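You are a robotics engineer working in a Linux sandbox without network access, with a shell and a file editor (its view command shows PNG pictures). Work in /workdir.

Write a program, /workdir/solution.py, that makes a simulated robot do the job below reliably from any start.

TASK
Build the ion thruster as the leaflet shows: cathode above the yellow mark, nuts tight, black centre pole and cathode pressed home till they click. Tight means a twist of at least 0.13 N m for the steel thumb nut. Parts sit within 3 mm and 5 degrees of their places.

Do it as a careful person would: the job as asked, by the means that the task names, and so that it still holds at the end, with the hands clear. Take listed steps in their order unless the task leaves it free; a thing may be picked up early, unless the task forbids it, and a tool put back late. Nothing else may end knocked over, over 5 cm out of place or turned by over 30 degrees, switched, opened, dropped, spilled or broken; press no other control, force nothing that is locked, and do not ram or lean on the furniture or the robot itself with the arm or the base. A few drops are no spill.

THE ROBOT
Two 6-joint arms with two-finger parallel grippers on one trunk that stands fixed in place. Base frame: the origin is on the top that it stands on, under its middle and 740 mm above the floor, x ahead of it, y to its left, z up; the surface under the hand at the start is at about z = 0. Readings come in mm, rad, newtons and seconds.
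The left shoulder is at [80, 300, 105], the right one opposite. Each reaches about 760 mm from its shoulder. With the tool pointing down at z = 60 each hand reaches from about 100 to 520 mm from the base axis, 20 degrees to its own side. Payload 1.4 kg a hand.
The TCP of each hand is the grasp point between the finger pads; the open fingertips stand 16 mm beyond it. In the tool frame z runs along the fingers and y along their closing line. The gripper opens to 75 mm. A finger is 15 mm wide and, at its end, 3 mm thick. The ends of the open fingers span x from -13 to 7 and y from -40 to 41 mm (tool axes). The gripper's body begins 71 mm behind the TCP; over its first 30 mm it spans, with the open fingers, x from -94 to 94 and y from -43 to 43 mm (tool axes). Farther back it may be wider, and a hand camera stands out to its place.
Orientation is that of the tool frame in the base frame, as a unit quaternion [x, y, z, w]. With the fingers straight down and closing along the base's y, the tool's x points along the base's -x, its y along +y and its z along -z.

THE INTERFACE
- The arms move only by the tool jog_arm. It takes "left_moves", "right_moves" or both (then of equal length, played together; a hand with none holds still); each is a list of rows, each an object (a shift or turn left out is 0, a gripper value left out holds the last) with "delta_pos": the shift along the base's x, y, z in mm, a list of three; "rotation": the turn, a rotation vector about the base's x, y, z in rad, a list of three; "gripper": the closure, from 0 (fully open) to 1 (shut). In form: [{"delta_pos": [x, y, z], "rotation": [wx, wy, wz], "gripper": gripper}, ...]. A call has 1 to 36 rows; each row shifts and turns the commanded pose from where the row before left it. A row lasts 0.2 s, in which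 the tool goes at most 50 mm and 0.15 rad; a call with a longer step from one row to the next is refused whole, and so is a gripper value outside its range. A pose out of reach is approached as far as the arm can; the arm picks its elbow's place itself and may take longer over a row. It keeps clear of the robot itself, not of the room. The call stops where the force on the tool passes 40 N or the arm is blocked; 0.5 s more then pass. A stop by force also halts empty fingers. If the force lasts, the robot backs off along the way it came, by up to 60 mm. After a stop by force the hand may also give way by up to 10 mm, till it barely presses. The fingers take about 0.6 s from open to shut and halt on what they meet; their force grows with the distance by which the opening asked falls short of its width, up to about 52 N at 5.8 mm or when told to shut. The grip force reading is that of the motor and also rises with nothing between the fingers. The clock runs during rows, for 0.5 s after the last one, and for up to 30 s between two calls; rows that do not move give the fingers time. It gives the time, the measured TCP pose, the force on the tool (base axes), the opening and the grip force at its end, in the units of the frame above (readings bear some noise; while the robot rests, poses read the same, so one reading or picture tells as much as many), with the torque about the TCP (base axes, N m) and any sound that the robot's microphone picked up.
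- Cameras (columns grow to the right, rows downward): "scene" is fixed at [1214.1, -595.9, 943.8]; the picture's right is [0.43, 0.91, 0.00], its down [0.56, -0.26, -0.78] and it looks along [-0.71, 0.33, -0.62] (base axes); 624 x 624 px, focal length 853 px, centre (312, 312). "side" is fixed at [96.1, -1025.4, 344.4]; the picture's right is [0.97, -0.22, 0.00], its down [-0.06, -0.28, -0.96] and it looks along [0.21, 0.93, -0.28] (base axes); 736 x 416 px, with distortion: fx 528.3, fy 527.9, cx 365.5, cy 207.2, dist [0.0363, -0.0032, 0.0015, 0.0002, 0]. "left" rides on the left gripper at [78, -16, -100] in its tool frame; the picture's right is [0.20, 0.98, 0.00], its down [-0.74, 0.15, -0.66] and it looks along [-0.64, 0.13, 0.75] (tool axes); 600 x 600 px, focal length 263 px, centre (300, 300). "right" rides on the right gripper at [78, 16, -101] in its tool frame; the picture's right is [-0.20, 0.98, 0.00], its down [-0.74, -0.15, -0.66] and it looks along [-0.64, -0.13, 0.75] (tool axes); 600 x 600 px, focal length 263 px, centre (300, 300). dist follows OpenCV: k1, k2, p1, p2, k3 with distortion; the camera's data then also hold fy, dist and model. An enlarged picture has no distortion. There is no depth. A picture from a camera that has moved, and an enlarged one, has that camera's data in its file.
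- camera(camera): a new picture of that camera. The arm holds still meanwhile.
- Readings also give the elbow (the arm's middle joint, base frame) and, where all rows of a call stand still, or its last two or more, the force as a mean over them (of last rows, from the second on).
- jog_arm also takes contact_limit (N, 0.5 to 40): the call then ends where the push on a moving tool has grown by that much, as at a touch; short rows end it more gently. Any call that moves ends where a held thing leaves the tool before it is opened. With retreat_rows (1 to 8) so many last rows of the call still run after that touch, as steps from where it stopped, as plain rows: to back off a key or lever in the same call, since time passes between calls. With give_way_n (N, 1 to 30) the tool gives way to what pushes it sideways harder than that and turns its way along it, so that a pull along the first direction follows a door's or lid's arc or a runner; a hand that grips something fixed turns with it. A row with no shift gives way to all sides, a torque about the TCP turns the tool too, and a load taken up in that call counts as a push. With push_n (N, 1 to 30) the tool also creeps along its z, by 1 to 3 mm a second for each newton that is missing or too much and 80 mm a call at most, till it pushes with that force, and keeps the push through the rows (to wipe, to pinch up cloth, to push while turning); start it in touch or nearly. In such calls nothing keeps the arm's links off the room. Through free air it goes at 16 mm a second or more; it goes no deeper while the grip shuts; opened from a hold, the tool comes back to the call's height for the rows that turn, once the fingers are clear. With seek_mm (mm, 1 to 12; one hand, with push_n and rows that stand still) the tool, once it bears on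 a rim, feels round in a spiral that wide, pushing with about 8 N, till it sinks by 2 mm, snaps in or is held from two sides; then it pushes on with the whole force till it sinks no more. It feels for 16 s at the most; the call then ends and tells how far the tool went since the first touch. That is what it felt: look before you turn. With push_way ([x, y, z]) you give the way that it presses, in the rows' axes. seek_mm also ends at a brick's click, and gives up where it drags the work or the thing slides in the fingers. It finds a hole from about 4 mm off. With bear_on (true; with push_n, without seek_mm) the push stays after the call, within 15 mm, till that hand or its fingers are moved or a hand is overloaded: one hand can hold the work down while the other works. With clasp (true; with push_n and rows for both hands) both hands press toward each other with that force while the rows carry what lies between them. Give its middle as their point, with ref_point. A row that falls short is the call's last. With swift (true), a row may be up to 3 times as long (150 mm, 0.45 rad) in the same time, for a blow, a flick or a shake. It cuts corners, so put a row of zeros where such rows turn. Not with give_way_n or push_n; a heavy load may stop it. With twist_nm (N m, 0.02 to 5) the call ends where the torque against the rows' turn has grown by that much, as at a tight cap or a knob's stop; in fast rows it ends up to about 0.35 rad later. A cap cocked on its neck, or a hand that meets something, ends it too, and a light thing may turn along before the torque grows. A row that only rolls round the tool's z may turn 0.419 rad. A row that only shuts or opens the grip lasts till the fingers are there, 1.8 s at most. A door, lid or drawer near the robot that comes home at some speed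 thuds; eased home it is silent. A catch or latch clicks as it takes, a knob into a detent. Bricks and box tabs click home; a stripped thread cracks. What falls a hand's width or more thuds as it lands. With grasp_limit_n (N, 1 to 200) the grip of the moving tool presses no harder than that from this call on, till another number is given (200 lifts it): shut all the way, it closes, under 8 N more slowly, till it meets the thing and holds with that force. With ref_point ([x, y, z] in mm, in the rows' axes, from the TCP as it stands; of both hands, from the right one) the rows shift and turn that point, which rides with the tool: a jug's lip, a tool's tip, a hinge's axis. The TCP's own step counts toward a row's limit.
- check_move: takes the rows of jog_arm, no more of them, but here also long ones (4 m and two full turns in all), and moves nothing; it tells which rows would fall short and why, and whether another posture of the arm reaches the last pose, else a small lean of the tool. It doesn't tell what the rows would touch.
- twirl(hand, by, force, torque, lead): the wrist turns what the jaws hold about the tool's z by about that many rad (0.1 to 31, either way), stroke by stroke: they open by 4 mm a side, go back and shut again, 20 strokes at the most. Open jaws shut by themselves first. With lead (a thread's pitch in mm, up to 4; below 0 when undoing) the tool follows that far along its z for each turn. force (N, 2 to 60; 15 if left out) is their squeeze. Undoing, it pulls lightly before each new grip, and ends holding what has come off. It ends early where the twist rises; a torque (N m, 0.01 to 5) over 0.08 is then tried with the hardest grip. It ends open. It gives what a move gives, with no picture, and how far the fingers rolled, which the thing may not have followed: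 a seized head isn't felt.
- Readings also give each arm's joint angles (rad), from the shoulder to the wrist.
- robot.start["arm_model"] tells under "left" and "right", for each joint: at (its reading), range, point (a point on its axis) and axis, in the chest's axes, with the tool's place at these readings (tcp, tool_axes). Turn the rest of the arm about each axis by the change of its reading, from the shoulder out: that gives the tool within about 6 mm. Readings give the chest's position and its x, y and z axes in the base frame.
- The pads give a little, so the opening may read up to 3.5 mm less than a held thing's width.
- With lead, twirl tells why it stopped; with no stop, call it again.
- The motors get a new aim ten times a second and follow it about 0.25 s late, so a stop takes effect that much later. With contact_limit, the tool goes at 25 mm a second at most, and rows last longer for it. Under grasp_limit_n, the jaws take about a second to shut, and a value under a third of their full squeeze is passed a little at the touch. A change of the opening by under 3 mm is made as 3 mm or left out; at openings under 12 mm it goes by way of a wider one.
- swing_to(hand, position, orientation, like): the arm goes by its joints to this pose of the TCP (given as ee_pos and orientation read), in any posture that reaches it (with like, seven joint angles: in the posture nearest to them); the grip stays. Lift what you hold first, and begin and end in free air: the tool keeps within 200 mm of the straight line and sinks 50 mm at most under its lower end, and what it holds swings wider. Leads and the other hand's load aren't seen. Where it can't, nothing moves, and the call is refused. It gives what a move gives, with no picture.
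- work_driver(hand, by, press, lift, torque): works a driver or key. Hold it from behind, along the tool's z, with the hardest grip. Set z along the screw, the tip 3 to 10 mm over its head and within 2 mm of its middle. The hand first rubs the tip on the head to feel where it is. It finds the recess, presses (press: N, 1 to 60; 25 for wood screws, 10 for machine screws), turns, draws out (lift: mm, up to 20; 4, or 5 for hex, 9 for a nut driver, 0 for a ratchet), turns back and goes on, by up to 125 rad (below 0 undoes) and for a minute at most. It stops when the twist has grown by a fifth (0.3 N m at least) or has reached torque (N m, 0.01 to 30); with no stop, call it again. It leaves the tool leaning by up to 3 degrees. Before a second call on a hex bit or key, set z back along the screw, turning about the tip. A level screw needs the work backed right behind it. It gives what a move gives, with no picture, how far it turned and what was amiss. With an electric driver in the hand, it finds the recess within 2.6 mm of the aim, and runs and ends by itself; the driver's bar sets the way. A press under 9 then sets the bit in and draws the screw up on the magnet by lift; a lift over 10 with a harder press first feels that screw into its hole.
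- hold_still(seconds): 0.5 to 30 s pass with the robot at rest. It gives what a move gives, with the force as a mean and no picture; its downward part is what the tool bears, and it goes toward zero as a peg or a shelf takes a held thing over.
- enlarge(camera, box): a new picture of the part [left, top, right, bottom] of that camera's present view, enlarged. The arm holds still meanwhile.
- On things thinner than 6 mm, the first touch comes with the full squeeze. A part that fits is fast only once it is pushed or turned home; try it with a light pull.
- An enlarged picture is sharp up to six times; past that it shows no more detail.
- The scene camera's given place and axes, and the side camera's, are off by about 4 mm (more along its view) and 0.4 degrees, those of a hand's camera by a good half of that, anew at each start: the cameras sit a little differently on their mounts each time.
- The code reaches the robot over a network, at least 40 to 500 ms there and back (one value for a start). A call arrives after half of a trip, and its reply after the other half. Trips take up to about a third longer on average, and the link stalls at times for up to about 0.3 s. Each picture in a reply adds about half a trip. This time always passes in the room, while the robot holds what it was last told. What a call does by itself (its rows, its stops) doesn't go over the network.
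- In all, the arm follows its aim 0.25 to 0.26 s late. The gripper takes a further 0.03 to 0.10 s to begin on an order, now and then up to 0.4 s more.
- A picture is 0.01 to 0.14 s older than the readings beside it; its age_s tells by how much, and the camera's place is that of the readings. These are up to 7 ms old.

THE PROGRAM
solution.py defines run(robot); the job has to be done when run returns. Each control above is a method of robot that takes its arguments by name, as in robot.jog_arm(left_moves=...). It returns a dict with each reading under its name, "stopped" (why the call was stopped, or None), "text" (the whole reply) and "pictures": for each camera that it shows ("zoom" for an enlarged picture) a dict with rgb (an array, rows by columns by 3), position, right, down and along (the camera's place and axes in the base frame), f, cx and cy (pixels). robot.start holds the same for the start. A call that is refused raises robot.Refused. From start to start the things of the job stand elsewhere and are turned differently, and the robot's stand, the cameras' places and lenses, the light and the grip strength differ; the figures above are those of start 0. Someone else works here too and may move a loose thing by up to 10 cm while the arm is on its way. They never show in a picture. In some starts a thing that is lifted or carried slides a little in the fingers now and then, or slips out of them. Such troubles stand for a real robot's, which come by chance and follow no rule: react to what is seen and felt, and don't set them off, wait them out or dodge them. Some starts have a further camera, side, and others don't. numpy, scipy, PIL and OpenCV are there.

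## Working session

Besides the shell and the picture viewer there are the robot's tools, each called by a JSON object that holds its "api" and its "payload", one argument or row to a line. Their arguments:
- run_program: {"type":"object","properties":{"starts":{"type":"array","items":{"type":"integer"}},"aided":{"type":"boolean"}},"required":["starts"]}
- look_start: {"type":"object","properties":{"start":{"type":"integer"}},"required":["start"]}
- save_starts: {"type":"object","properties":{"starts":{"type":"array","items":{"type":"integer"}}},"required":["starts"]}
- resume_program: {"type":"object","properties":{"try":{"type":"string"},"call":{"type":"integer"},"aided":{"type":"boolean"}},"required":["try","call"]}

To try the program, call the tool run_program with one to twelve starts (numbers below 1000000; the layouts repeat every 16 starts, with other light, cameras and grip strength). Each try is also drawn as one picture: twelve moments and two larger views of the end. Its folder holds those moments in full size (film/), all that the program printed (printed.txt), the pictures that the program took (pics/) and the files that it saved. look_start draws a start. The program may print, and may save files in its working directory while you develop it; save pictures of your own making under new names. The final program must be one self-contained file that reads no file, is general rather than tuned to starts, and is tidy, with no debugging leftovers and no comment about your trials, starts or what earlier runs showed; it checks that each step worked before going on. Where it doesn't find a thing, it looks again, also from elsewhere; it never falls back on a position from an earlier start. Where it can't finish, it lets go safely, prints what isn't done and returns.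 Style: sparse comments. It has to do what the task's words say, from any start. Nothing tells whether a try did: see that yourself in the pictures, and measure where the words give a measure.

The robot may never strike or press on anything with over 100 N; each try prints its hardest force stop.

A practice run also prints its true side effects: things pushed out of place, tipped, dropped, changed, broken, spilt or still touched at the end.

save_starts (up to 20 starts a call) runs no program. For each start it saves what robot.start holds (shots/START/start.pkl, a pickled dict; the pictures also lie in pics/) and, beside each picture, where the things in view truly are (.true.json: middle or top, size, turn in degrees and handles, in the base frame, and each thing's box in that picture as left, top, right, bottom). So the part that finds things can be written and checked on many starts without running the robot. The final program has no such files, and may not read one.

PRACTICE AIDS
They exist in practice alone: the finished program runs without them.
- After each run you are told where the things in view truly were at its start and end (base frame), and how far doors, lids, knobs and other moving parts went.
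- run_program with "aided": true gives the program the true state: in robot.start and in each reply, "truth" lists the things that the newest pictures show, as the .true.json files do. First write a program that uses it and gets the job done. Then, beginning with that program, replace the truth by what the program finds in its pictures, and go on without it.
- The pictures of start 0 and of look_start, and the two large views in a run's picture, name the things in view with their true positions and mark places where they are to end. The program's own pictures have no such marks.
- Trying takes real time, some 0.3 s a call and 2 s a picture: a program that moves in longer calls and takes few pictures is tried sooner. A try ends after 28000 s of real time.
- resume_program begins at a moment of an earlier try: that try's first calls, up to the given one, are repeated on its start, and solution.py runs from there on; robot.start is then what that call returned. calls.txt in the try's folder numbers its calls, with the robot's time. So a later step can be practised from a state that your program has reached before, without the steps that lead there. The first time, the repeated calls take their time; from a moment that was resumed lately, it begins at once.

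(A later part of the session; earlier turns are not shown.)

{"api": "run_program", "payload": {
  "starts": [28,29,30,31,32,33,34,35,36,37,38,39]
}}

```text
start 28: the program ran to its end; ended at 1030 s after 690 calls; force stops 0; side effects: none; picture: runs/029_start28/film.png
truly, at the start (base frame, mm): small coil middle [279.0, 14.0, 23.0], turned -68.0 degrees; ceramic channel middle [218.0, -423.0, 28.0], turned -114.0 degrees; anode ring middle [345.0, -473.0, 13.0], turned -114.0 degrees; large coil middle [251.0, 84.0, 26.0], turned -68.0 degrees; large coil middle [307.0, -56.0, 26.0], turned -68.0 degrees; large coil middle [334.0, 79.0, 26.0], turned -68.0 degrees; large coil middle [363.0, 5.0, 26.0], turned -68.0 degrees; pole plate middle [279.0, -578.0, 16.0], turned -114.0 degrees; steel thumb nut middle [178.0, 58.0, 12.0], turned -68.0 degrees; steel thumb nut middle [197.0, 9.0, 12.0], turned -68.0 degrees; steel thumb nut middle [216.0, -39.0, 12.0], turned -68.0 degrees; steel thumb nut middle [235.0, -87.0, 12.0], turned -68.0 degrees; centre pole middle [181.0, -497.0, 12.0], turned -114.0 degrees; hollow cathode middle [211.0, -552.0, 12.0], turned 121.0 degrees; leaflet middle [653.0, -266.0, 133.0], turned -89.0 degrees; blue kit tray middle [251.0, -517.0, 6.0], turned -114.0 degrees
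truly, at the end (base frame, mm): small coil middle [376.0, -257.0, 57.0], turned -120.0 degrees; ceramic channel middle [376.0, -257.0, 62.0], turned -65.0 degrees; anode ring middle [376.0, -257.0, 51.0], turned -75.0 degrees; large coil middle [337.0, -295.0, 60.0], turned -88.0 degrees; large coil middle [413.0, -296.0, 60.0], turned -110.0 degrees; large coil middle [339.0, -219.0, 60.0], turned -148.0 degrees; large coil middle [415.0, -220.0, 60.0], turned -100.0 degrees; pole plate middle [376.0, -258.0, 94.0], turned -91.0 degrees; steel thumb nut middle [337.0, -295.0, 94.0], turned -151.0 degrees; steel thumb nut middle [339.0, -219.0, 94.0], turned -138.0 degrees; steel thumb nut middle [415.0, -220.0, 94.0], turned -128.0 degrees; steel thumb nut middle [413.0, -296.0, 94.0], turned -123.0 degrees; centre pole middle [376.0, -257.0, 90.0], turned -44.0 degrees; hollow cathode middle [375.0, -297.0, 116.0], turned -90.0 degrees; cathode holder middle [153.0, -560.0, 16.0], turned -114.0 degrees; blue kit tray middle [250.0, -517.0, 6.0], turned -114.0 degrees
DONE True

start 29: the program ran to its end; ended at 1913 s after 871 calls; force stops 0; side effects: none; picture: runs/029_start29/film.png
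truly, at the start (base frame, mm): small coil middle [416.0, 160.0, 23.0], turned -86.0 degrees; ceramic channel middle [295.0, -308.0, 28.0], turned -89.0 degrees; anode ring middle [431.0, -301.0, 13.0], turned -89.0 degrees; large coil middle [412.0, 234.0, 26.0], turned -86.0 degrees; large coil middle [421.0, 85.0, 26.0], turned -86.0 degrees; large coil middle [489.0, 204.0, 26.0], turned -86.0 degrees; large coil middle [494.0, 124.0, 26.0], turned -86.0 degrees; pole plate middle [414.0, -424.0, 16.0], turned -89.0 degrees; steel thumb nut middle [334.0, 233.0, 12.0], turned -86.0 degrees; steel thumb nut middle [337.0, 181.0, 12.0], turned -86.0 degrees; steel thumb nut middle [340.0, 129.0, 12.0], turned -86.0 degrees; steel thumb nut middle [344.0, 77.0, 12.0], turned -86.0 degrees; centre pole middle [292.0, -390.0, 12.0], turned -89.0 degrees; hollow cathode middle [246.0, -179.0, 8.0], turned 65.0 degrees; blue kit tray middle [364.0, -379.0, 6.0], turned -89.0 degrees; black kit tray middle [416.0, 160.0, 6.0], turned -86.0 degrees
truly, at the end (base frame, mm): 
Trouble: the anode ring is not where it was
Trouble: the large coil slipped out of the fingers
Trouble: the cathode slipped out of the fingers
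Trouble: the cathode can't be reached
Trouble: the cathode can't be reached
Trouble: the cathode can't be reached
Trouble: the cathode can't be reached
Trouble: the cathode has moved
Trouble: the cathode can't be reached
Trouble: the cathode has moved
Trouble: the cathode can't be reached
Trouble: the cathode can't be reached
Trouble: the cathode can't be reached
Trouble: the cathode can't be reached
FAILED True

start 30: the program ran to its end; ended at 1359 s after 683 calls; force stops 0; side effects: none; picture: runs/029_start30/film.png
truly, at the start (base frame, mm): small coil middle [332.0, 284.0, 23.0], turned -88.0 degrees; ceramic channel middle [325.0, -133.0, 28.0], turned -87.0 degrees; anode ring middle [460.0, -120.0, 13.0], turned -87.0 degrees; large coil middle [330.0, 359.0, 26.0], turned -88.0 degrees; large coil middle [335.0, 209.0, 26.0], turned -88.0 degrees; large coil middle [406.0, 327.0, 26.0], turned -88.0 degrees; large coil middle [408.0, 247.0, 26.0], turned -88.0 degrees; pole plate middle [449.0, -243.0, 16.0], turned -87.0 degrees; steel thumb nut middle [252.0, 360.0, 12.0], turned -88.0 degrees; steel thumb nut middle [253.0, 308.0, 12.0], turned -88.0 degrees; steel thumb nut middle [255.0, 256.0, 12.0], turned -88.0 degrees; steel thumb nut middle [257.0, 204.0, 12.0], turned -88.0 degrees; centre pole middle [325.0, -215.0, 12.0], turned -87.0 degrees; hollow cathode middle [203.0, -258.0, 8.0], turned -170.0 degrees; black kit tray middle [332.0, 284.0, 6.0], turned -88.0 degrees; cathode holder middle [329.0, -283.0, 16.0], turned -87.0 degrees
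truly, at the end (base frame, mm): small coil middle [345.0, 10.0, 57.0], turned -134.0 degrees; ceramic channel middle [344.0, 10.0, 62.0], turned -73.0 degrees; anode ring middle [344.0, 10.0, 51.0], turned -63.0 degrees; large coil middle [309.0, -31.0, 60.0], turned 167.0 degrees; large coil middle [385.0, -26.0, 60.0], turned -114.0 degrees; large coil middle [303.0, 45.0, 60.0], turned -143.0 degrees; large coil middle [379.0, 50.0, 60.0], turned -74.0 degrees; pole plate middle [344.0, 10.0, 94.0], turned -86.0 degrees; steel thumb nut middle [309.0, -31.0, 94.0], turned 180.0 degrees; steel thumb nut middle [380.0, 50.0, 94.0], turned -126.0 degrees; steel thumb nut middle [385.0, -26.0, 94.0], turned -108.0 degrees; centre pole middle [344.0, 10.0, 90.0], turned -64.0 degrees; hollow cathode middle [347.0, -30.0, 116.0], turned -136.0 degrees; cathode holder middle [329.0, -283.0, 16.0], turned -87.0 degrees; black kit tray middle [332.0, 284.0, 6.0], turned -88.0 degrees; blue kit tray middle [396.0, -201.0, 6.0], turned -87.0 degrees
DONE True

start 31: the program ran to its end; ended at 1392 s after 754 calls; force stops 0; side effects: none; picture: runs/029_start31/film.png
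truly, at the start (base frame, mm): small coil middle [376.0, 96.0, 23.0], turned -111.0 degrees; ceramic channel middle [235.0, -278.0, 28.0], turned -109.0 degrees; anode ring middle [366.0, -317.0, 13.0], turned -109.0 degrees; large coil middle [402.0, 166.0, 26.0], turned -111.0 degrees; large coil middle [349.0, 25.0, 26.0], turned -111.0 degrees; large coil middle [460.0, 107.0, 26.0], turned -111.0 degrees; large coil middle [432.0, 32.0, 26.0], turned -111.0 degrees; pole plate middle [309.0, -427.0, 16.0], turned -109.0 degrees; steel thumb nut middle [331.0, 196.0, 12.0], turned -111.0 degrees; steel thumb nut middle [312.0, 147.0, 12.0], turned -111.0 degrees; steel thumb nut middle [294.0, 99.0, 12.0], turned -111.0 degrees; steel thumb nut middle [275.0, 50.0, 12.0], turned -111.0 degrees; centre pole middle [205.0, -354.0, 12.0], turned -109.0 degrees; hollow cathode middle [167.0, -394.0, 12.0], turned -90.0 degrees; blue kit tray middle [276.0, -368.0, 6.0], turned -109.0 degrees; black kit tray middle [376.0, 96.0, 6.0], turned -111.0 degrees
truly, at the end (base frame, mm): small coil middle [375.0, -145.0, 57.0], turned -137.0 degrees; ceramic channel middle [375.0, -145.0, 62.0], turned -85.0 degrees; anode ring middle [375.0, -144.0, 51.0], turned -165.0 degrees; large coil middle [333.0, -179.0, 60.0], turned 173.0 degrees; large coil middle [409.0, -187.0, 60.0], turned -166.0 degrees; large coil middle [341.0, -103.0, 60.0], turned -137.0 degrees; large coil middle [417.0, -112.0, 60.0], turned -127.0 degrees; pole plate middle [375.0, -145.0, 94.0], turned -96.0 degrees; steel thumb nut middle [333.0, -179.0, 94.0], turned -153.0 degrees; steel thumb nut middle [341.0, -103.0, 94.0], turned 81.0 degrees; steel thumb nut middle [417.0, -111.0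, 94.0], turned -176.0 degrees; steel thumb nut middle [409.0, -187.0, 94.0], turned 143.0 degrees; centre pole middle [375.0, -145.0, 90.0], turned -56.0 degrees; hollow cathode middle [370.0, -184.0, 116.0], turned -92.0 degrees; cathode holder middle [183.0, -420.0, 16.0], turned -109.0 degrees; blue kit tray middle [276.0, -368.0, 6.0], turned -109.0 degrees
Trouble: the thumb nut is not where it was
Trouble: the cathode slipped out of the fingers
DONE True

start 32: the program ran to its end; ended at 1185 s after 740 calls; force stops 0; side effects: none; picture: runs/029_start32/film.png
truly, at the start (base frame, mm): small coil middle [337.0, 168.0, 23.0], turned -63.0 degrees; ceramic channel middle [196.0, -317.0, 28.0], turned -86.0 degrees; anode ring middle [332.0, -302.0, 13.0], turned -86.0 degrees; large coil middle [303.0, 235.0, 26.0], turned -63.0 degrees; large coil middle [371.0, 101.0, 26.0], turned -63.0 degrees; large coil middle [386.0, 237.0, 26.0], turned -63.0 degrees; large coil middle [422.0, 166.0, 26.0], turned -63.0 degrees; pole plate middle [322.0, -426.0, 16.0], turned -86.0 degrees; steel thumb nut middle [232.0, 203.0, 12.0], turned -63.0 degrees; steel thumb nut middle [256.0, 156.0, 12.0], turned -63.0 degrees; steel thumb nut middle [279.0, 110.0, 12.0], turned -63.0 degrees; steel thumb nut middle [302.0, 63.0, 12.0], turned -63.0 degrees; centre pole middle [198.0, -399.0, 12.0], turned -86.0 degrees; hollow cathode middle [299.0, -542.0, 8.0], turned -25.0 degrees; black kit tray middle [337.0, 168.0, 6.0], turned -63.0 degrees; blue kit tray middle [269.0, -384.0, 6.0], turned -86.0 degrees
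truly, at the end (base frame, mm): ceramic channel middle [347.0, -105.0, 62.0], turned 115.0 degrees; anode ring middle [346.0, -105.0, 51.0], turned -55.0 degrees; large coil middle [309.0, -68.0, 60.0], turned -103.0 degrees; large coil middle [386.0, -143.0, 60.0], turned -122.0 degrees; large coil middle [310.0, -143.0, 60.0], turned -153.0 degrees; large coil middle [385.0, -67.0, 60.0], turned -153.0 degrees; pole plate middle [347.0, -105.0, 94.0], turned -89.0 degrees; steel thumb nut middle [310.0, -144.0, 94.0], turned -115.0 degrees; steel thumb nut middle [309.0, -68.0, 94.0], turned -103.0 degrees; steel thumb nut middle [385.0, -67.0, 94.0], turned -94.0 degrees; steel thumb nut middle [386.0, -143.0, 94.0], turned -100.0 degrees; centre pole middle [347.0, -105.0, 90.0], turned -16.0 degrees; hollow cathode middle [348.0, -145.0, 116.0], turned 143.0 degrees; cathode holder middle [202.0, -467.0, 16.0], turned -86.0 degrees; blue kit tray middle [269.0, -384.0, 6.0], turned -86.0 degrees; black kit tray middle [337.0, 168.0, 6.0], turned -63.0 degrees
DONE True

start 33: the program ran to its end; ended at 1162 s after 804 calls; force stops 0; side effects: none; picture: runs/029_start33/film.png
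truly, at the start (base frame, mm): small coil middle [235.0, 80.0, 23.0], turned -32.0 degrees; ceramic channel middle [418.0, -337.0, 28.0], turned -68.0 degrees; anode ring middle [542.0, -281.0, 13.0], turned -68.0 degrees; large coil middle [171.0, 120.0, 26.0], turned -32.0 degrees; large coil middle [298.0, 40.0, 26.0], turned -32.0 degrees; large coil middle [241.0, 165.0, 26.0], turned -32.0 degrees; large coil middle [309.0, 122.0, 26.0], turned -32.0 degrees; pole plate middle [571.0, -402.0, 16.0], turned -68.0 degrees; steel thumb nut middle [127.0, 56.0, 12.0], turned -32.0 degrees; steel thumb nut middle [171.0, 28.0, 12.0], turned -32.0 degrees; steel thumb nut middle [215.0, 0.0, 12.0], turned -32.0 degrees; steel thumb nut middle [259.0, -28.0, 12.0], turned -32.0 degrees; centre pole middle [445.0, -415.0, 12.0], turned -68.0 degrees; hollow cathode middle [622.0, -289.0, 12.0], turned -14.0 degrees; blue kit tray middle [508.0, -379.0, 6.0], turned -68.0 degrees; cathode holder middle [470.0, -478.0, 16.0], turned -68.0 degrees
truly, at the end (base frame, mm): small coil middle [392.0, -139.0, 57.0], turned -71.0 degrees; ceramic channel middle [392.0, -138.0, 62.0], turned -37.0 degrees; anode ring middle [392.0, -138.0, 51.0], turned -43.0 degrees; large coil middle [388.0, -192.0, 60.0], turned -31.0 degrees; large coil middle [445.0, -143.0, 60.0], turned -61.0 degrees; large coil middle [338.0, -135.0, 60.0], turned -81.0 degrees; large coil middle [396.0, -86.0, 60.0], turned -31.0 degrees; pole plate middle [391.0, -139.0, 94.0], turned -49.0 degrees; steel thumb nut middle [388.0, -193.0, 94.0], turned 167.0 degrees; steel thumb nut middle [338.0, -135.0, 94.0], turned -75.0 degrees; steel thumb nut middle [396.0, -85.0, 94.0], turned -75.0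 degrees; steel thumb nut middle [445.0, -143.0, 94.0], turned -62.0 degrees; centre pole middle [392.0, -139.0, 90.0], turned -28.0 degrees; hollow cathode middle [417.0, -169.0, 116.0], turned 168.0 degrees; cathode holder middle [470.0, -478.0, 16.0], turned -68.0 degrees; blue kit tray middle [508.0, -379.0, 6.0], turned -68.0 degrees
Trouble: the thumb nut is not where it was
DONE True

start 34: the program ran to its end; ended at 1224 s after 716 calls; force stops 0; side effects: none; picture: runs/029_start34/film.png
truly, at the start (base frame, mm): small coil middle [245.0, -69.0, 23.0], turned -66.0 degrees; ceramic channel middle [366.0, -485.0, 28.0], turned -83.0 degrees; anode ring middle [501.0, -461.0, 13.0], turned -83.0 degrees; large coil middle [215.0, 0.0, 26.0], turned -66.0 degrees; large coil middle [275.0, -137.0, 26.0], turned -66.0 degrees; large coil middle [297.0, -2.0, 26.0], turned -66.0 degrees; large coil middle [330.0, -75.0, 26.0], turned -66.0 degrees; pole plate middle [498.0, -586.0, 16.0], turned -83.0 degrees; steel thumb nut middle [142.0, -29.0, 12.0], turned -66.0 degrees; steel thumb nut middle [163.0, -76.0, 12.0], turned -66.0 degrees; steel thumb nut middle [184.0, -124.0, 12.0], turned -66.0 degrees; steel thumb nut middle [205.0, -171.0, 12.0], turned -66.0 degrees; centre pole middle [373.0, -567.0, 12.0], turned -83.0 degrees; hollow cathode middle [366.0, -653.0, 12.0], turned 49.0 degrees; cathode holder middle [383.0, -633.0, 16.0], turned -83.0 degrees; blue kit tray middle [443.0, -548.0, 6.0], turned -83.0 degrees
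truly, at the end (base frame, mm): small coil middle [371.0, -285.0, 57.0], turned -112.0 degrees; ceramic channel middle [371.0, -285.0, 62.0], turned -48.0 degrees; anode ring middle [370.0, -285.0, 51.0], turned -59.0 degrees; large coil middle [336.0, -326.0, 60.0], turned -81.0 degrees; large coil middle [411.0, -319.0, 60.0], turned -102.0 degrees; large coil middle [330.0, -250.0, 60.0], turned -152.0 degrees; large coil middle [405.0, -244.0, 60.0], turned -93.0 degrees; pole plate middle [370.0, -285.0, 94.0], turned -85.0 degrees; steel thumb nut middle [336.0, -326.0, 94.0], turned -163.0 degrees; steel thumb nut middle [330.0, -250.0, 94.0], turned -139.0 degrees; steel thumb nut middle [406.0, -244.0, 94.0], turned -133.0 degrees; steel thumb nut middle [412.0, -320.0, 94.0], turned -113.0 degrees; centre pole middle [371.0, -285.0, 90.0], turned -39.0 degrees; hollow cathode middle [373.0, -324.0, 116.0], turned 68.0 degrees; cathode holder middle [383.0, -633.0, 16.0], turned -83.0 degrees; blue kit tray middle [443.0, -548.0, 6.0], turned -83.0 degrees
DONE True

start 35: the program ran to its end; ended at 1225 s after 758 calls; force stops 0; side effects: none; picture: runs/029_start35/film.png
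truly, at the start (base frame, mm): small coil middle [406.0, 188.0, 23.0], turned -92.0 degrees; ceramic channel middle [240.0, -222.0, 28.0], turned -97.0 degrees; anode ring middle [375.0, -233.0, 13.0], turned -97.0 degrees; large coil middle [409.0, 263.0, 26.0], turned -92.0 degrees; large coil middle [403.0, 113.0, 26.0], turned -92.0 degrees; large coil middle [483.0, 225.0, 26.0], turned -92.0 degrees; large coil middle [479.0, 145.0, 26.0], turned -92.0 degrees; pole plate middle [343.0, -352.0, 16.0], turned -97.0 degrees; steel thumb nut middle [331.0, 270.0, 12.0], turned -92.0 degrees; steel thumb nut middle [329.0, 218.0, 12.0], turned -92.0 degrees; steel thumb nut middle [327.0, 166.0, 12.0], turned -92.0 degrees; steel thumb nut middle [325.0, 114.0, 12.0], turned -92.0 degrees; centre pole middle [226.0, -303.0, 12.0], turned -97.0 degrees; hollow cathode middle [272.0, -137.0, 8.0], turned -82.0 degrees; blue kit tray middle [298.0, -302.0, 6.0], turned -97.0 degrees; black kit tray middle [406.0, 188.0, 6.0], turned -92.0 degrees
truly, at the end (base frame, mm): small coil middle [357.0, -49.0, 57.0], turned -128.0 degrees; ceramic channel middle [357.0, -49.0, 62.0], turned -83.0 degrees; anode ring middle [357.0, -50.0, 51.0], turned -72.0 degrees; large coil middle [316.0, -83.0, 60.0], turned 33.0 degrees; large coil middle [392.0, -90.0, 60.0], turned -116.0 degrees; large coil middle [322.0, -8.0, 60.0], turned -126.0 degrees; large coil middle [398.0, -14.0, 60.0], turned -97.0 degrees; pole plate middle [357.0, -49.0, 94.0], turned -95.0 degrees; steel thumb nut middle [316.0, -84.0, 94.0], turned -163.0 degrees; steel thumb nut middle [322.0, -8.0, 94.0], turned -143.0 degrees; steel thumb nut middle [398.0, -14.0, 94.0], turned -122.0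 degrees; steel thumb nut middle [392.0, -90.0, 94.0], turned -136.0 degrees; centre pole middle [357.0, -49.0, 90.0], turned -41.0 degrees; hollow cathode middle [354.0, -89.0, 116.0], turned -20.0 degrees; cathode holder middle [218.0, -371.0, 16.0], turned -97.0 degrees; blue kit tray middle [299.0, -302.0, 6.0], turned -97.0 degrees
DONE True

start 36: the program ran to its end; ended at 9580 s after 9268 calls; force stops 0; side effects: none; picture: runs/029_start36/film.png
truly, at the start (base frame, mm): small coil middle [414.0, 78.0, 23.0], turned -100.0 degrees; ceramic channel middle [333.0, -326.0, 28.0], turned -118.0 degrees; anode ring middle [457.0, -384.0, 13.0], turned -118.0 degrees; large coil middle [427.0, 152.0, 26.0], turned -100.0 degrees; large coil middle [401.0, 4.0, 26.0], turned -100.0 degrees; large coil middle [495.0, 104.0, 26.0], turned -100.0 degrees; large coil middle [481.0, 25.0, 26.0], turned -100.0 degrees; pole plate middle [383.0, -484.0, 16.0], turned -118.0 degrees; steel thumb nut middle [351.0, 168.0, 12.0], turned -100.0 degrees; steel thumb nut middle [342.0, 117.0, 12.0], turned -100.0 degrees; steel thumb nut middle [333.0, 66.0, 12.0], turned -100.0 degrees; steel thumb nut middle [323.0, 15.0, 12.0], turned -100.0 degrees; centre pole middle [292.0, -397.0, 12.0], turned -118.0 degrees; hollow cathode middle [426.0, -337.0, 15.0], turned -116.0 degrees; blue kit tray middle [360.0, -421.0, 6.0], turned -118.0 degrees; cathode holder middle [260.0, -457.0, 16.0], turned -118.0 degrees
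truly, at the end (base frame, mm): small coil middle [373.0, -147.0, 57.0], turned -123.0 degrees; ceramic channel middle [373.0, -147.0, 62.0], turned -90.0 degrees; anode ring middle [373.0, -146.0, 51.0], turned -159.0 degrees; large coil middle [427.0, 152.0, 26.0], turned -100.0 degrees; large coil middle [410.0, -187.0, 60.0], turned -153.0 degrees; large coil middle [495.0, 104.0, 26.0], turned -100.0 degrees; large coil middle [412.0, -111.0, 60.0], turned -113.0 degrees; pole plate middle [383.0, -484.0, 16.0], turned -118.0 degrees; steel thumb nut middle [351.0, 168.0, 12.0], turned -100.0 degrees; steel thumb nut middle [342.0, 117.0, 12.0], turned -100.0 degrees; steel thumb nut middle [333.0, 66.0, 12.0], turned -100.0 degrees; steel thumb nut middle [323.0, 15.0, 12.0], turned -100.0 degrees; centre pole middle [373.0, -147.0, 90.0], turned -69.0 degrees; hollow cathode middle [426.0, -337.0, 15.0], turned -116.0 degrees; cathode holder middle [260.0, -457.0, 16.0], turned -118.0 degrees; blue kit tray middle [360.0, -421.0, 6.0], turned -118.0 degrees
Trouble: no large coil was found
Trouble: no large coil was found
Trouble: the large coil could not be taken
Trouble: the large coil could not be taken
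Trouble: the large coil is not where it was
Trouble: no large coil was found
Trouble: the large coil is not where it was
Trouble: the large coil is not where it was
Trouble: no large coil was found
Trouble: the large coil could not be taken
Trouble: the large coil could not be taken
Trouble: the large coil is not where it was
FAILED True

start 37: the program ran to its end; ended at 1489 s after 775 calls; force stops 0; side effects: none; picture: runs/029_start37/film.png
truly, at the start (base frame, mm): small coil middle [312.0, 240.0, 23.0], turned -90.0 degrees; ceramic channel middle [248.0, -212.0, 28.0], turned -99.0 degrees; anode ring middle [383.0, -228.0, 13.0], turned -99.0 degrees; large coil middle [312.0, 315.0, 26.0], turned -90.0 degrees; large coil middle [313.0, 165.0, 26.0], turned -90.0 degrees; large coil middle [387.0, 280.0, 26.0], turned -90.0 degrees; large coil middle [388.0, 200.0, 26.0], turned -90.0 degrees; pole plate middle [346.0, -347.0, 16.0], turned -99.0 degrees; steel thumb nut middle [234.0, 317.0, 12.0], turned -90.0 degrees; steel thumb nut middle [234.0, 265.0, 12.0], turned -90.0 degrees; steel thumb nut middle [235.0, 213.0, 12.0], turned -90.0 degrees; steel thumb nut middle [235.0, 161.0, 12.0], turned -90.0 degrees; centre pole middle [231.0, -293.0, 12.0], turned -99.0 degrees; hollow cathode middle [187.0, -77.0, 8.0], turned 112.0 degrees; blue kit tray middle [303.0, -294.0, 6.0], turned -99.0 degrees; black kit tray middle [312.0, 240.0, 6.0], turned -90.0 degrees
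truly, at the end (base frame, mm): small coil middle [331.0, -18.0, 57.0], turned -122.0 degrees; ceramic channel middle [331.0, -18.0, 62.0], turned -80.0 degrees; anode ring middle [331.0, -18.0, 51.0], turned -71.0 degrees; large coil middle [292.0, -55.0, 60.0], turned 168.0 degrees; large coil middle [368.0, -57.0, 60.0], turned -111.0 degrees; large coil middle [294.0, 21.0, 60.0], turned -131.0 degrees; large coil middle [370.0, 19.0, 60.0], turned -61.0 degrees; pole plate middle [331.0, -18.0, 94.0], turned -92.0 degrees; steel thumb nut middle [292.0, -55.0, 94.0], turned 158.0 degrees; steel thumb nut middle [294.0, 21.0, 94.0], turned -159.0 degrees; steel thumb nut middle [370.0, 19.0, 94.0], turned -143.0 degrees; steel thumb nut middle [368.0, -57.0, 94.0], turned -120.0 degrees; centre pole middle [331.0, -18.0, 90.0], turned -71.0 degrees; hollow cathode middle [330.0, -58.0, 116.0], turned -152.0 degrees; cathode holder middle [220.0, -360.0, 16.0], turned -99.0 degrees; blue kit tray middle [303.0, -294.0, 6.0], turned -99.0 degrees
Trouble: the cathode has moved
DONE True

start 38: the program ran to its end; ended at 1137 s after 830 calls; force stops 0; side effects: none; picture: runs/029_start38/film.png
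truly, at the start (base frame, mm): small coil middle [363.0, 59.0, 23.0], turned -97.0 degrees; ceramic channel middle [267.0, -377.0, 28.0], turned -80.0 degrees; anode ring middle [400.0, -348.0, 13.0], turned -80.0 degrees; large coil middle [371.0, 133.0, 26.0], turned -97.0 degrees; large coil middle [354.0, -16.0, 26.0], turned -97.0 degrees; large coil middle [442.0, 90.0, 26.0], turned -97.0 degrees; large coil middle [432.0, 10.0, 26.0], turned -97.0 degrees; pole plate middle [403.0, -472.0, 16.0], turned -80.0 degrees; steel thumb nut middle [294.0, 145.0, 12.0], turned -97.0 degrees; steel thumb nut middle [288.0, 93.0, 12.0], turned -97.0 degrees; steel thumb nut middle [282.0, 42.0, 12.0], turned -97.0 degrees; steel thumb nut middle [276.0, -10.0, 12.0], turned -97.0 degrees; centre pole middle [277.0, -458.0, 12.0], turned -80.0 degrees; hollow cathode middle [143.0, -378.0, 8.0], turned -8.0 degrees; blue kit tray middle [346.0, -436.0, 6.0], turned -80.0 degrees; leaflet middle [642.0, -216.0, 133.0], turned -96.0 degrees
truly, at the end (base frame, mm): small coil middle [325.0, -154.0, 57.0], turned -119.0 degrees; ceramic channel middle [325.0, -154.0, 62.0], turned -32.0 degrees; anode ring middle [325.0, -154.0, 51.0], turned -43.0 degrees; large coil middle [285.0, -191.0, 60.0], turned -120.0 degrees; large coil middle [362.0, -194.0, 60.0], turned -140.0 degrees; large coil middle [289.0, -115.0, 60.0], turned -130.0 degrees; large coil middle [366.0, -118.0, 60.0], turned -112.0 degrees; pole plate middle [325.0, -154.0, 94.0], turned -93.0 degrees; steel thumb nut middle [286.0, -191.0, 94.0], turned -148.0 degrees; steel thumb nut middle [289.0, -115.0, 94.0], turned -138.0 degrees; steel thumb nut middle [365.0, -119.0, 94.0], turned -143.0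 degrees; steel thumb nut middle [362.0, -194.0, 94.0], turned -131.0 degrees; centre pole middle [326.0, -155.0, 90.0], turned -24.0 degrees; hollow cathode middle [323.0, -194.0, 116.0], turned 167.0 degrees; cathode holder middle [290.0, -526.0, 16.0], turned -80.0 degrees; blue kit tray middle [347.0, -437.0, 6.0], turned -80.0 degrees
DONE True

start 39: the program ran to its end; ended at 1210 s after 763 calls; force stops 0; side effects: none; picture: runs/029_start39/film.png
truly, at the start (base frame, mm): small coil middle [431.0, 211.0, 23.0], turned -95.0 degrees; ceramic channel middle [366.0, -257.0, 28.0], turned -78.0 degrees; anode ring middle [498.0, -224.0, 13.0], turned -78.0 degrees; large coil middle [437.0, 286.0, 26.0], turned -95.0 degrees; large coil middle [425.0, 136.0, 26.0], turned -95.0 degrees; large coil middle [509.0, 245.0, 26.0], turned -95.0 degrees; large coil middle [502.0, 165.0, 26.0], turned -95.0 degrees; pole plate middle [505.0, -348.0, 16.0], turned -78.0 degrees; steel thumb nut middle [359.0, 295.0, 12.0], turned -95.0 degrees; steel thumb nut middle [355.0, 243.0, 12.0], turned -95.0 degrees; steel thumb nut middle [351.0, 192.0, 12.0], turned -95.0 degrees; steel thumb nut middle [347.0, 140.0, 12.0], turned -95.0 degrees; centre pole middle [378.0, -338.0, 12.0], turned -78.0 degrees; hollow cathode middle [236.0, -218.0, 8.0], turned -109.0 degrees; blue kit tray middle [447.0, -314.0, 6.0], turned -78.0 degrees; black kit tray middle [431.0, 211.0, 6.0], turned -95.0 degrees
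truly, at the end (base frame, mm): small coil middle [395.0, -55.0, 57.0], turned -132.0 degrees; ceramic channel middle [395.0, -55.0, 62.0], turned -46.0 degrees; anode ring middle [395.0, -55.0, 51.0], turned 154.0 degrees; large coil middle [359.0, -95.0, 60.0], turned 157.0 degrees; large coil middle [435.0, -92.0, 60.0], turned -162.0 degrees; large coil middle [355.0, -19.0, 60.0], turned -132.0 degrees; large coil middle [431.0, -16.0, 60.0], turned 108.0 degrees; pole plate middle [395.0, -56.0, 94.0], turned -88.0 degrees; steel thumb nut middle [359.0, -95.0, 94.0], turned 138.0 degrees; steel thumb nut middle [356.0, -20.0, 94.0], turned -149.0 degrees; steel thumb nut middle [431.0, -16.0, 94.0], turned -127.0 degrees; steel thumb nut middle [435.0, -92.0, 94.0], turned -142.0 degrees; centre pole middle [395.0, -56.0, 90.0], turned -37.0 degrees; hollow cathode middle [397.0, -95.0, 116.0], turned -101.0 degrees; cathode holder middle [392.0, -405.0, 16.0], turned -78.0 degrees; blue kit tray middle [447.0, -314.0, 6.0], turned -78.0 degrees
Trouble: the large coil slipped out of the fingers
Trouble: the thumb nut can't be put there as it is held
DONE True
```

```bash
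cd /workdir; wc -l src/*; cat runs/029_start36/printed.txt | head -60; cat runs/029_start29/printed.txt | head -60
```

```text
  267 src/a_geometry.py
  137 src/b_shapes.py
  210 src/c_vision.py
  225 src/d_arm.py
  217 src/e_finding.py
  208 src/f_world.py
  197 src/g_planning.py
  524 src/h_building.py
 1985 total
Trouble: no large coil was found
Trouble: no large coil was found
Trouble: the large coil could not be taken
Trouble: the large coil could not be taken
Trouble: the large coil is not where it was
Trouble: no large coil was found
Trouble: the large coil is not where it was
Trouble: the large coil is not where it was
Trouble: no large coil was found
Trouble: the large coil could not be taken
Trouble: the large coil could not be taken
Trouble: the large coil is not where it was
FAILED True
Trouble: the anode ring is not where it was
Trouble: the large coil slipped out of the fingers
Trouble: the cathode slipped out of the fingers
Trouble: the cathode can't be reached
Trouble: the cathode can't be reached
Trouble: the cathode can't be reached
Trouble: the cathode can't be reached
Trouble: the cathode has moved
Trouble: the cathode can't be reached
Trouble: the cathode has moved
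Trouble: the cathode can't be reached
Trouble: the cathode can't be reached
Trouble: the cathode can't be reached
Trouble: the cathode can't be reached
FAILED True
```

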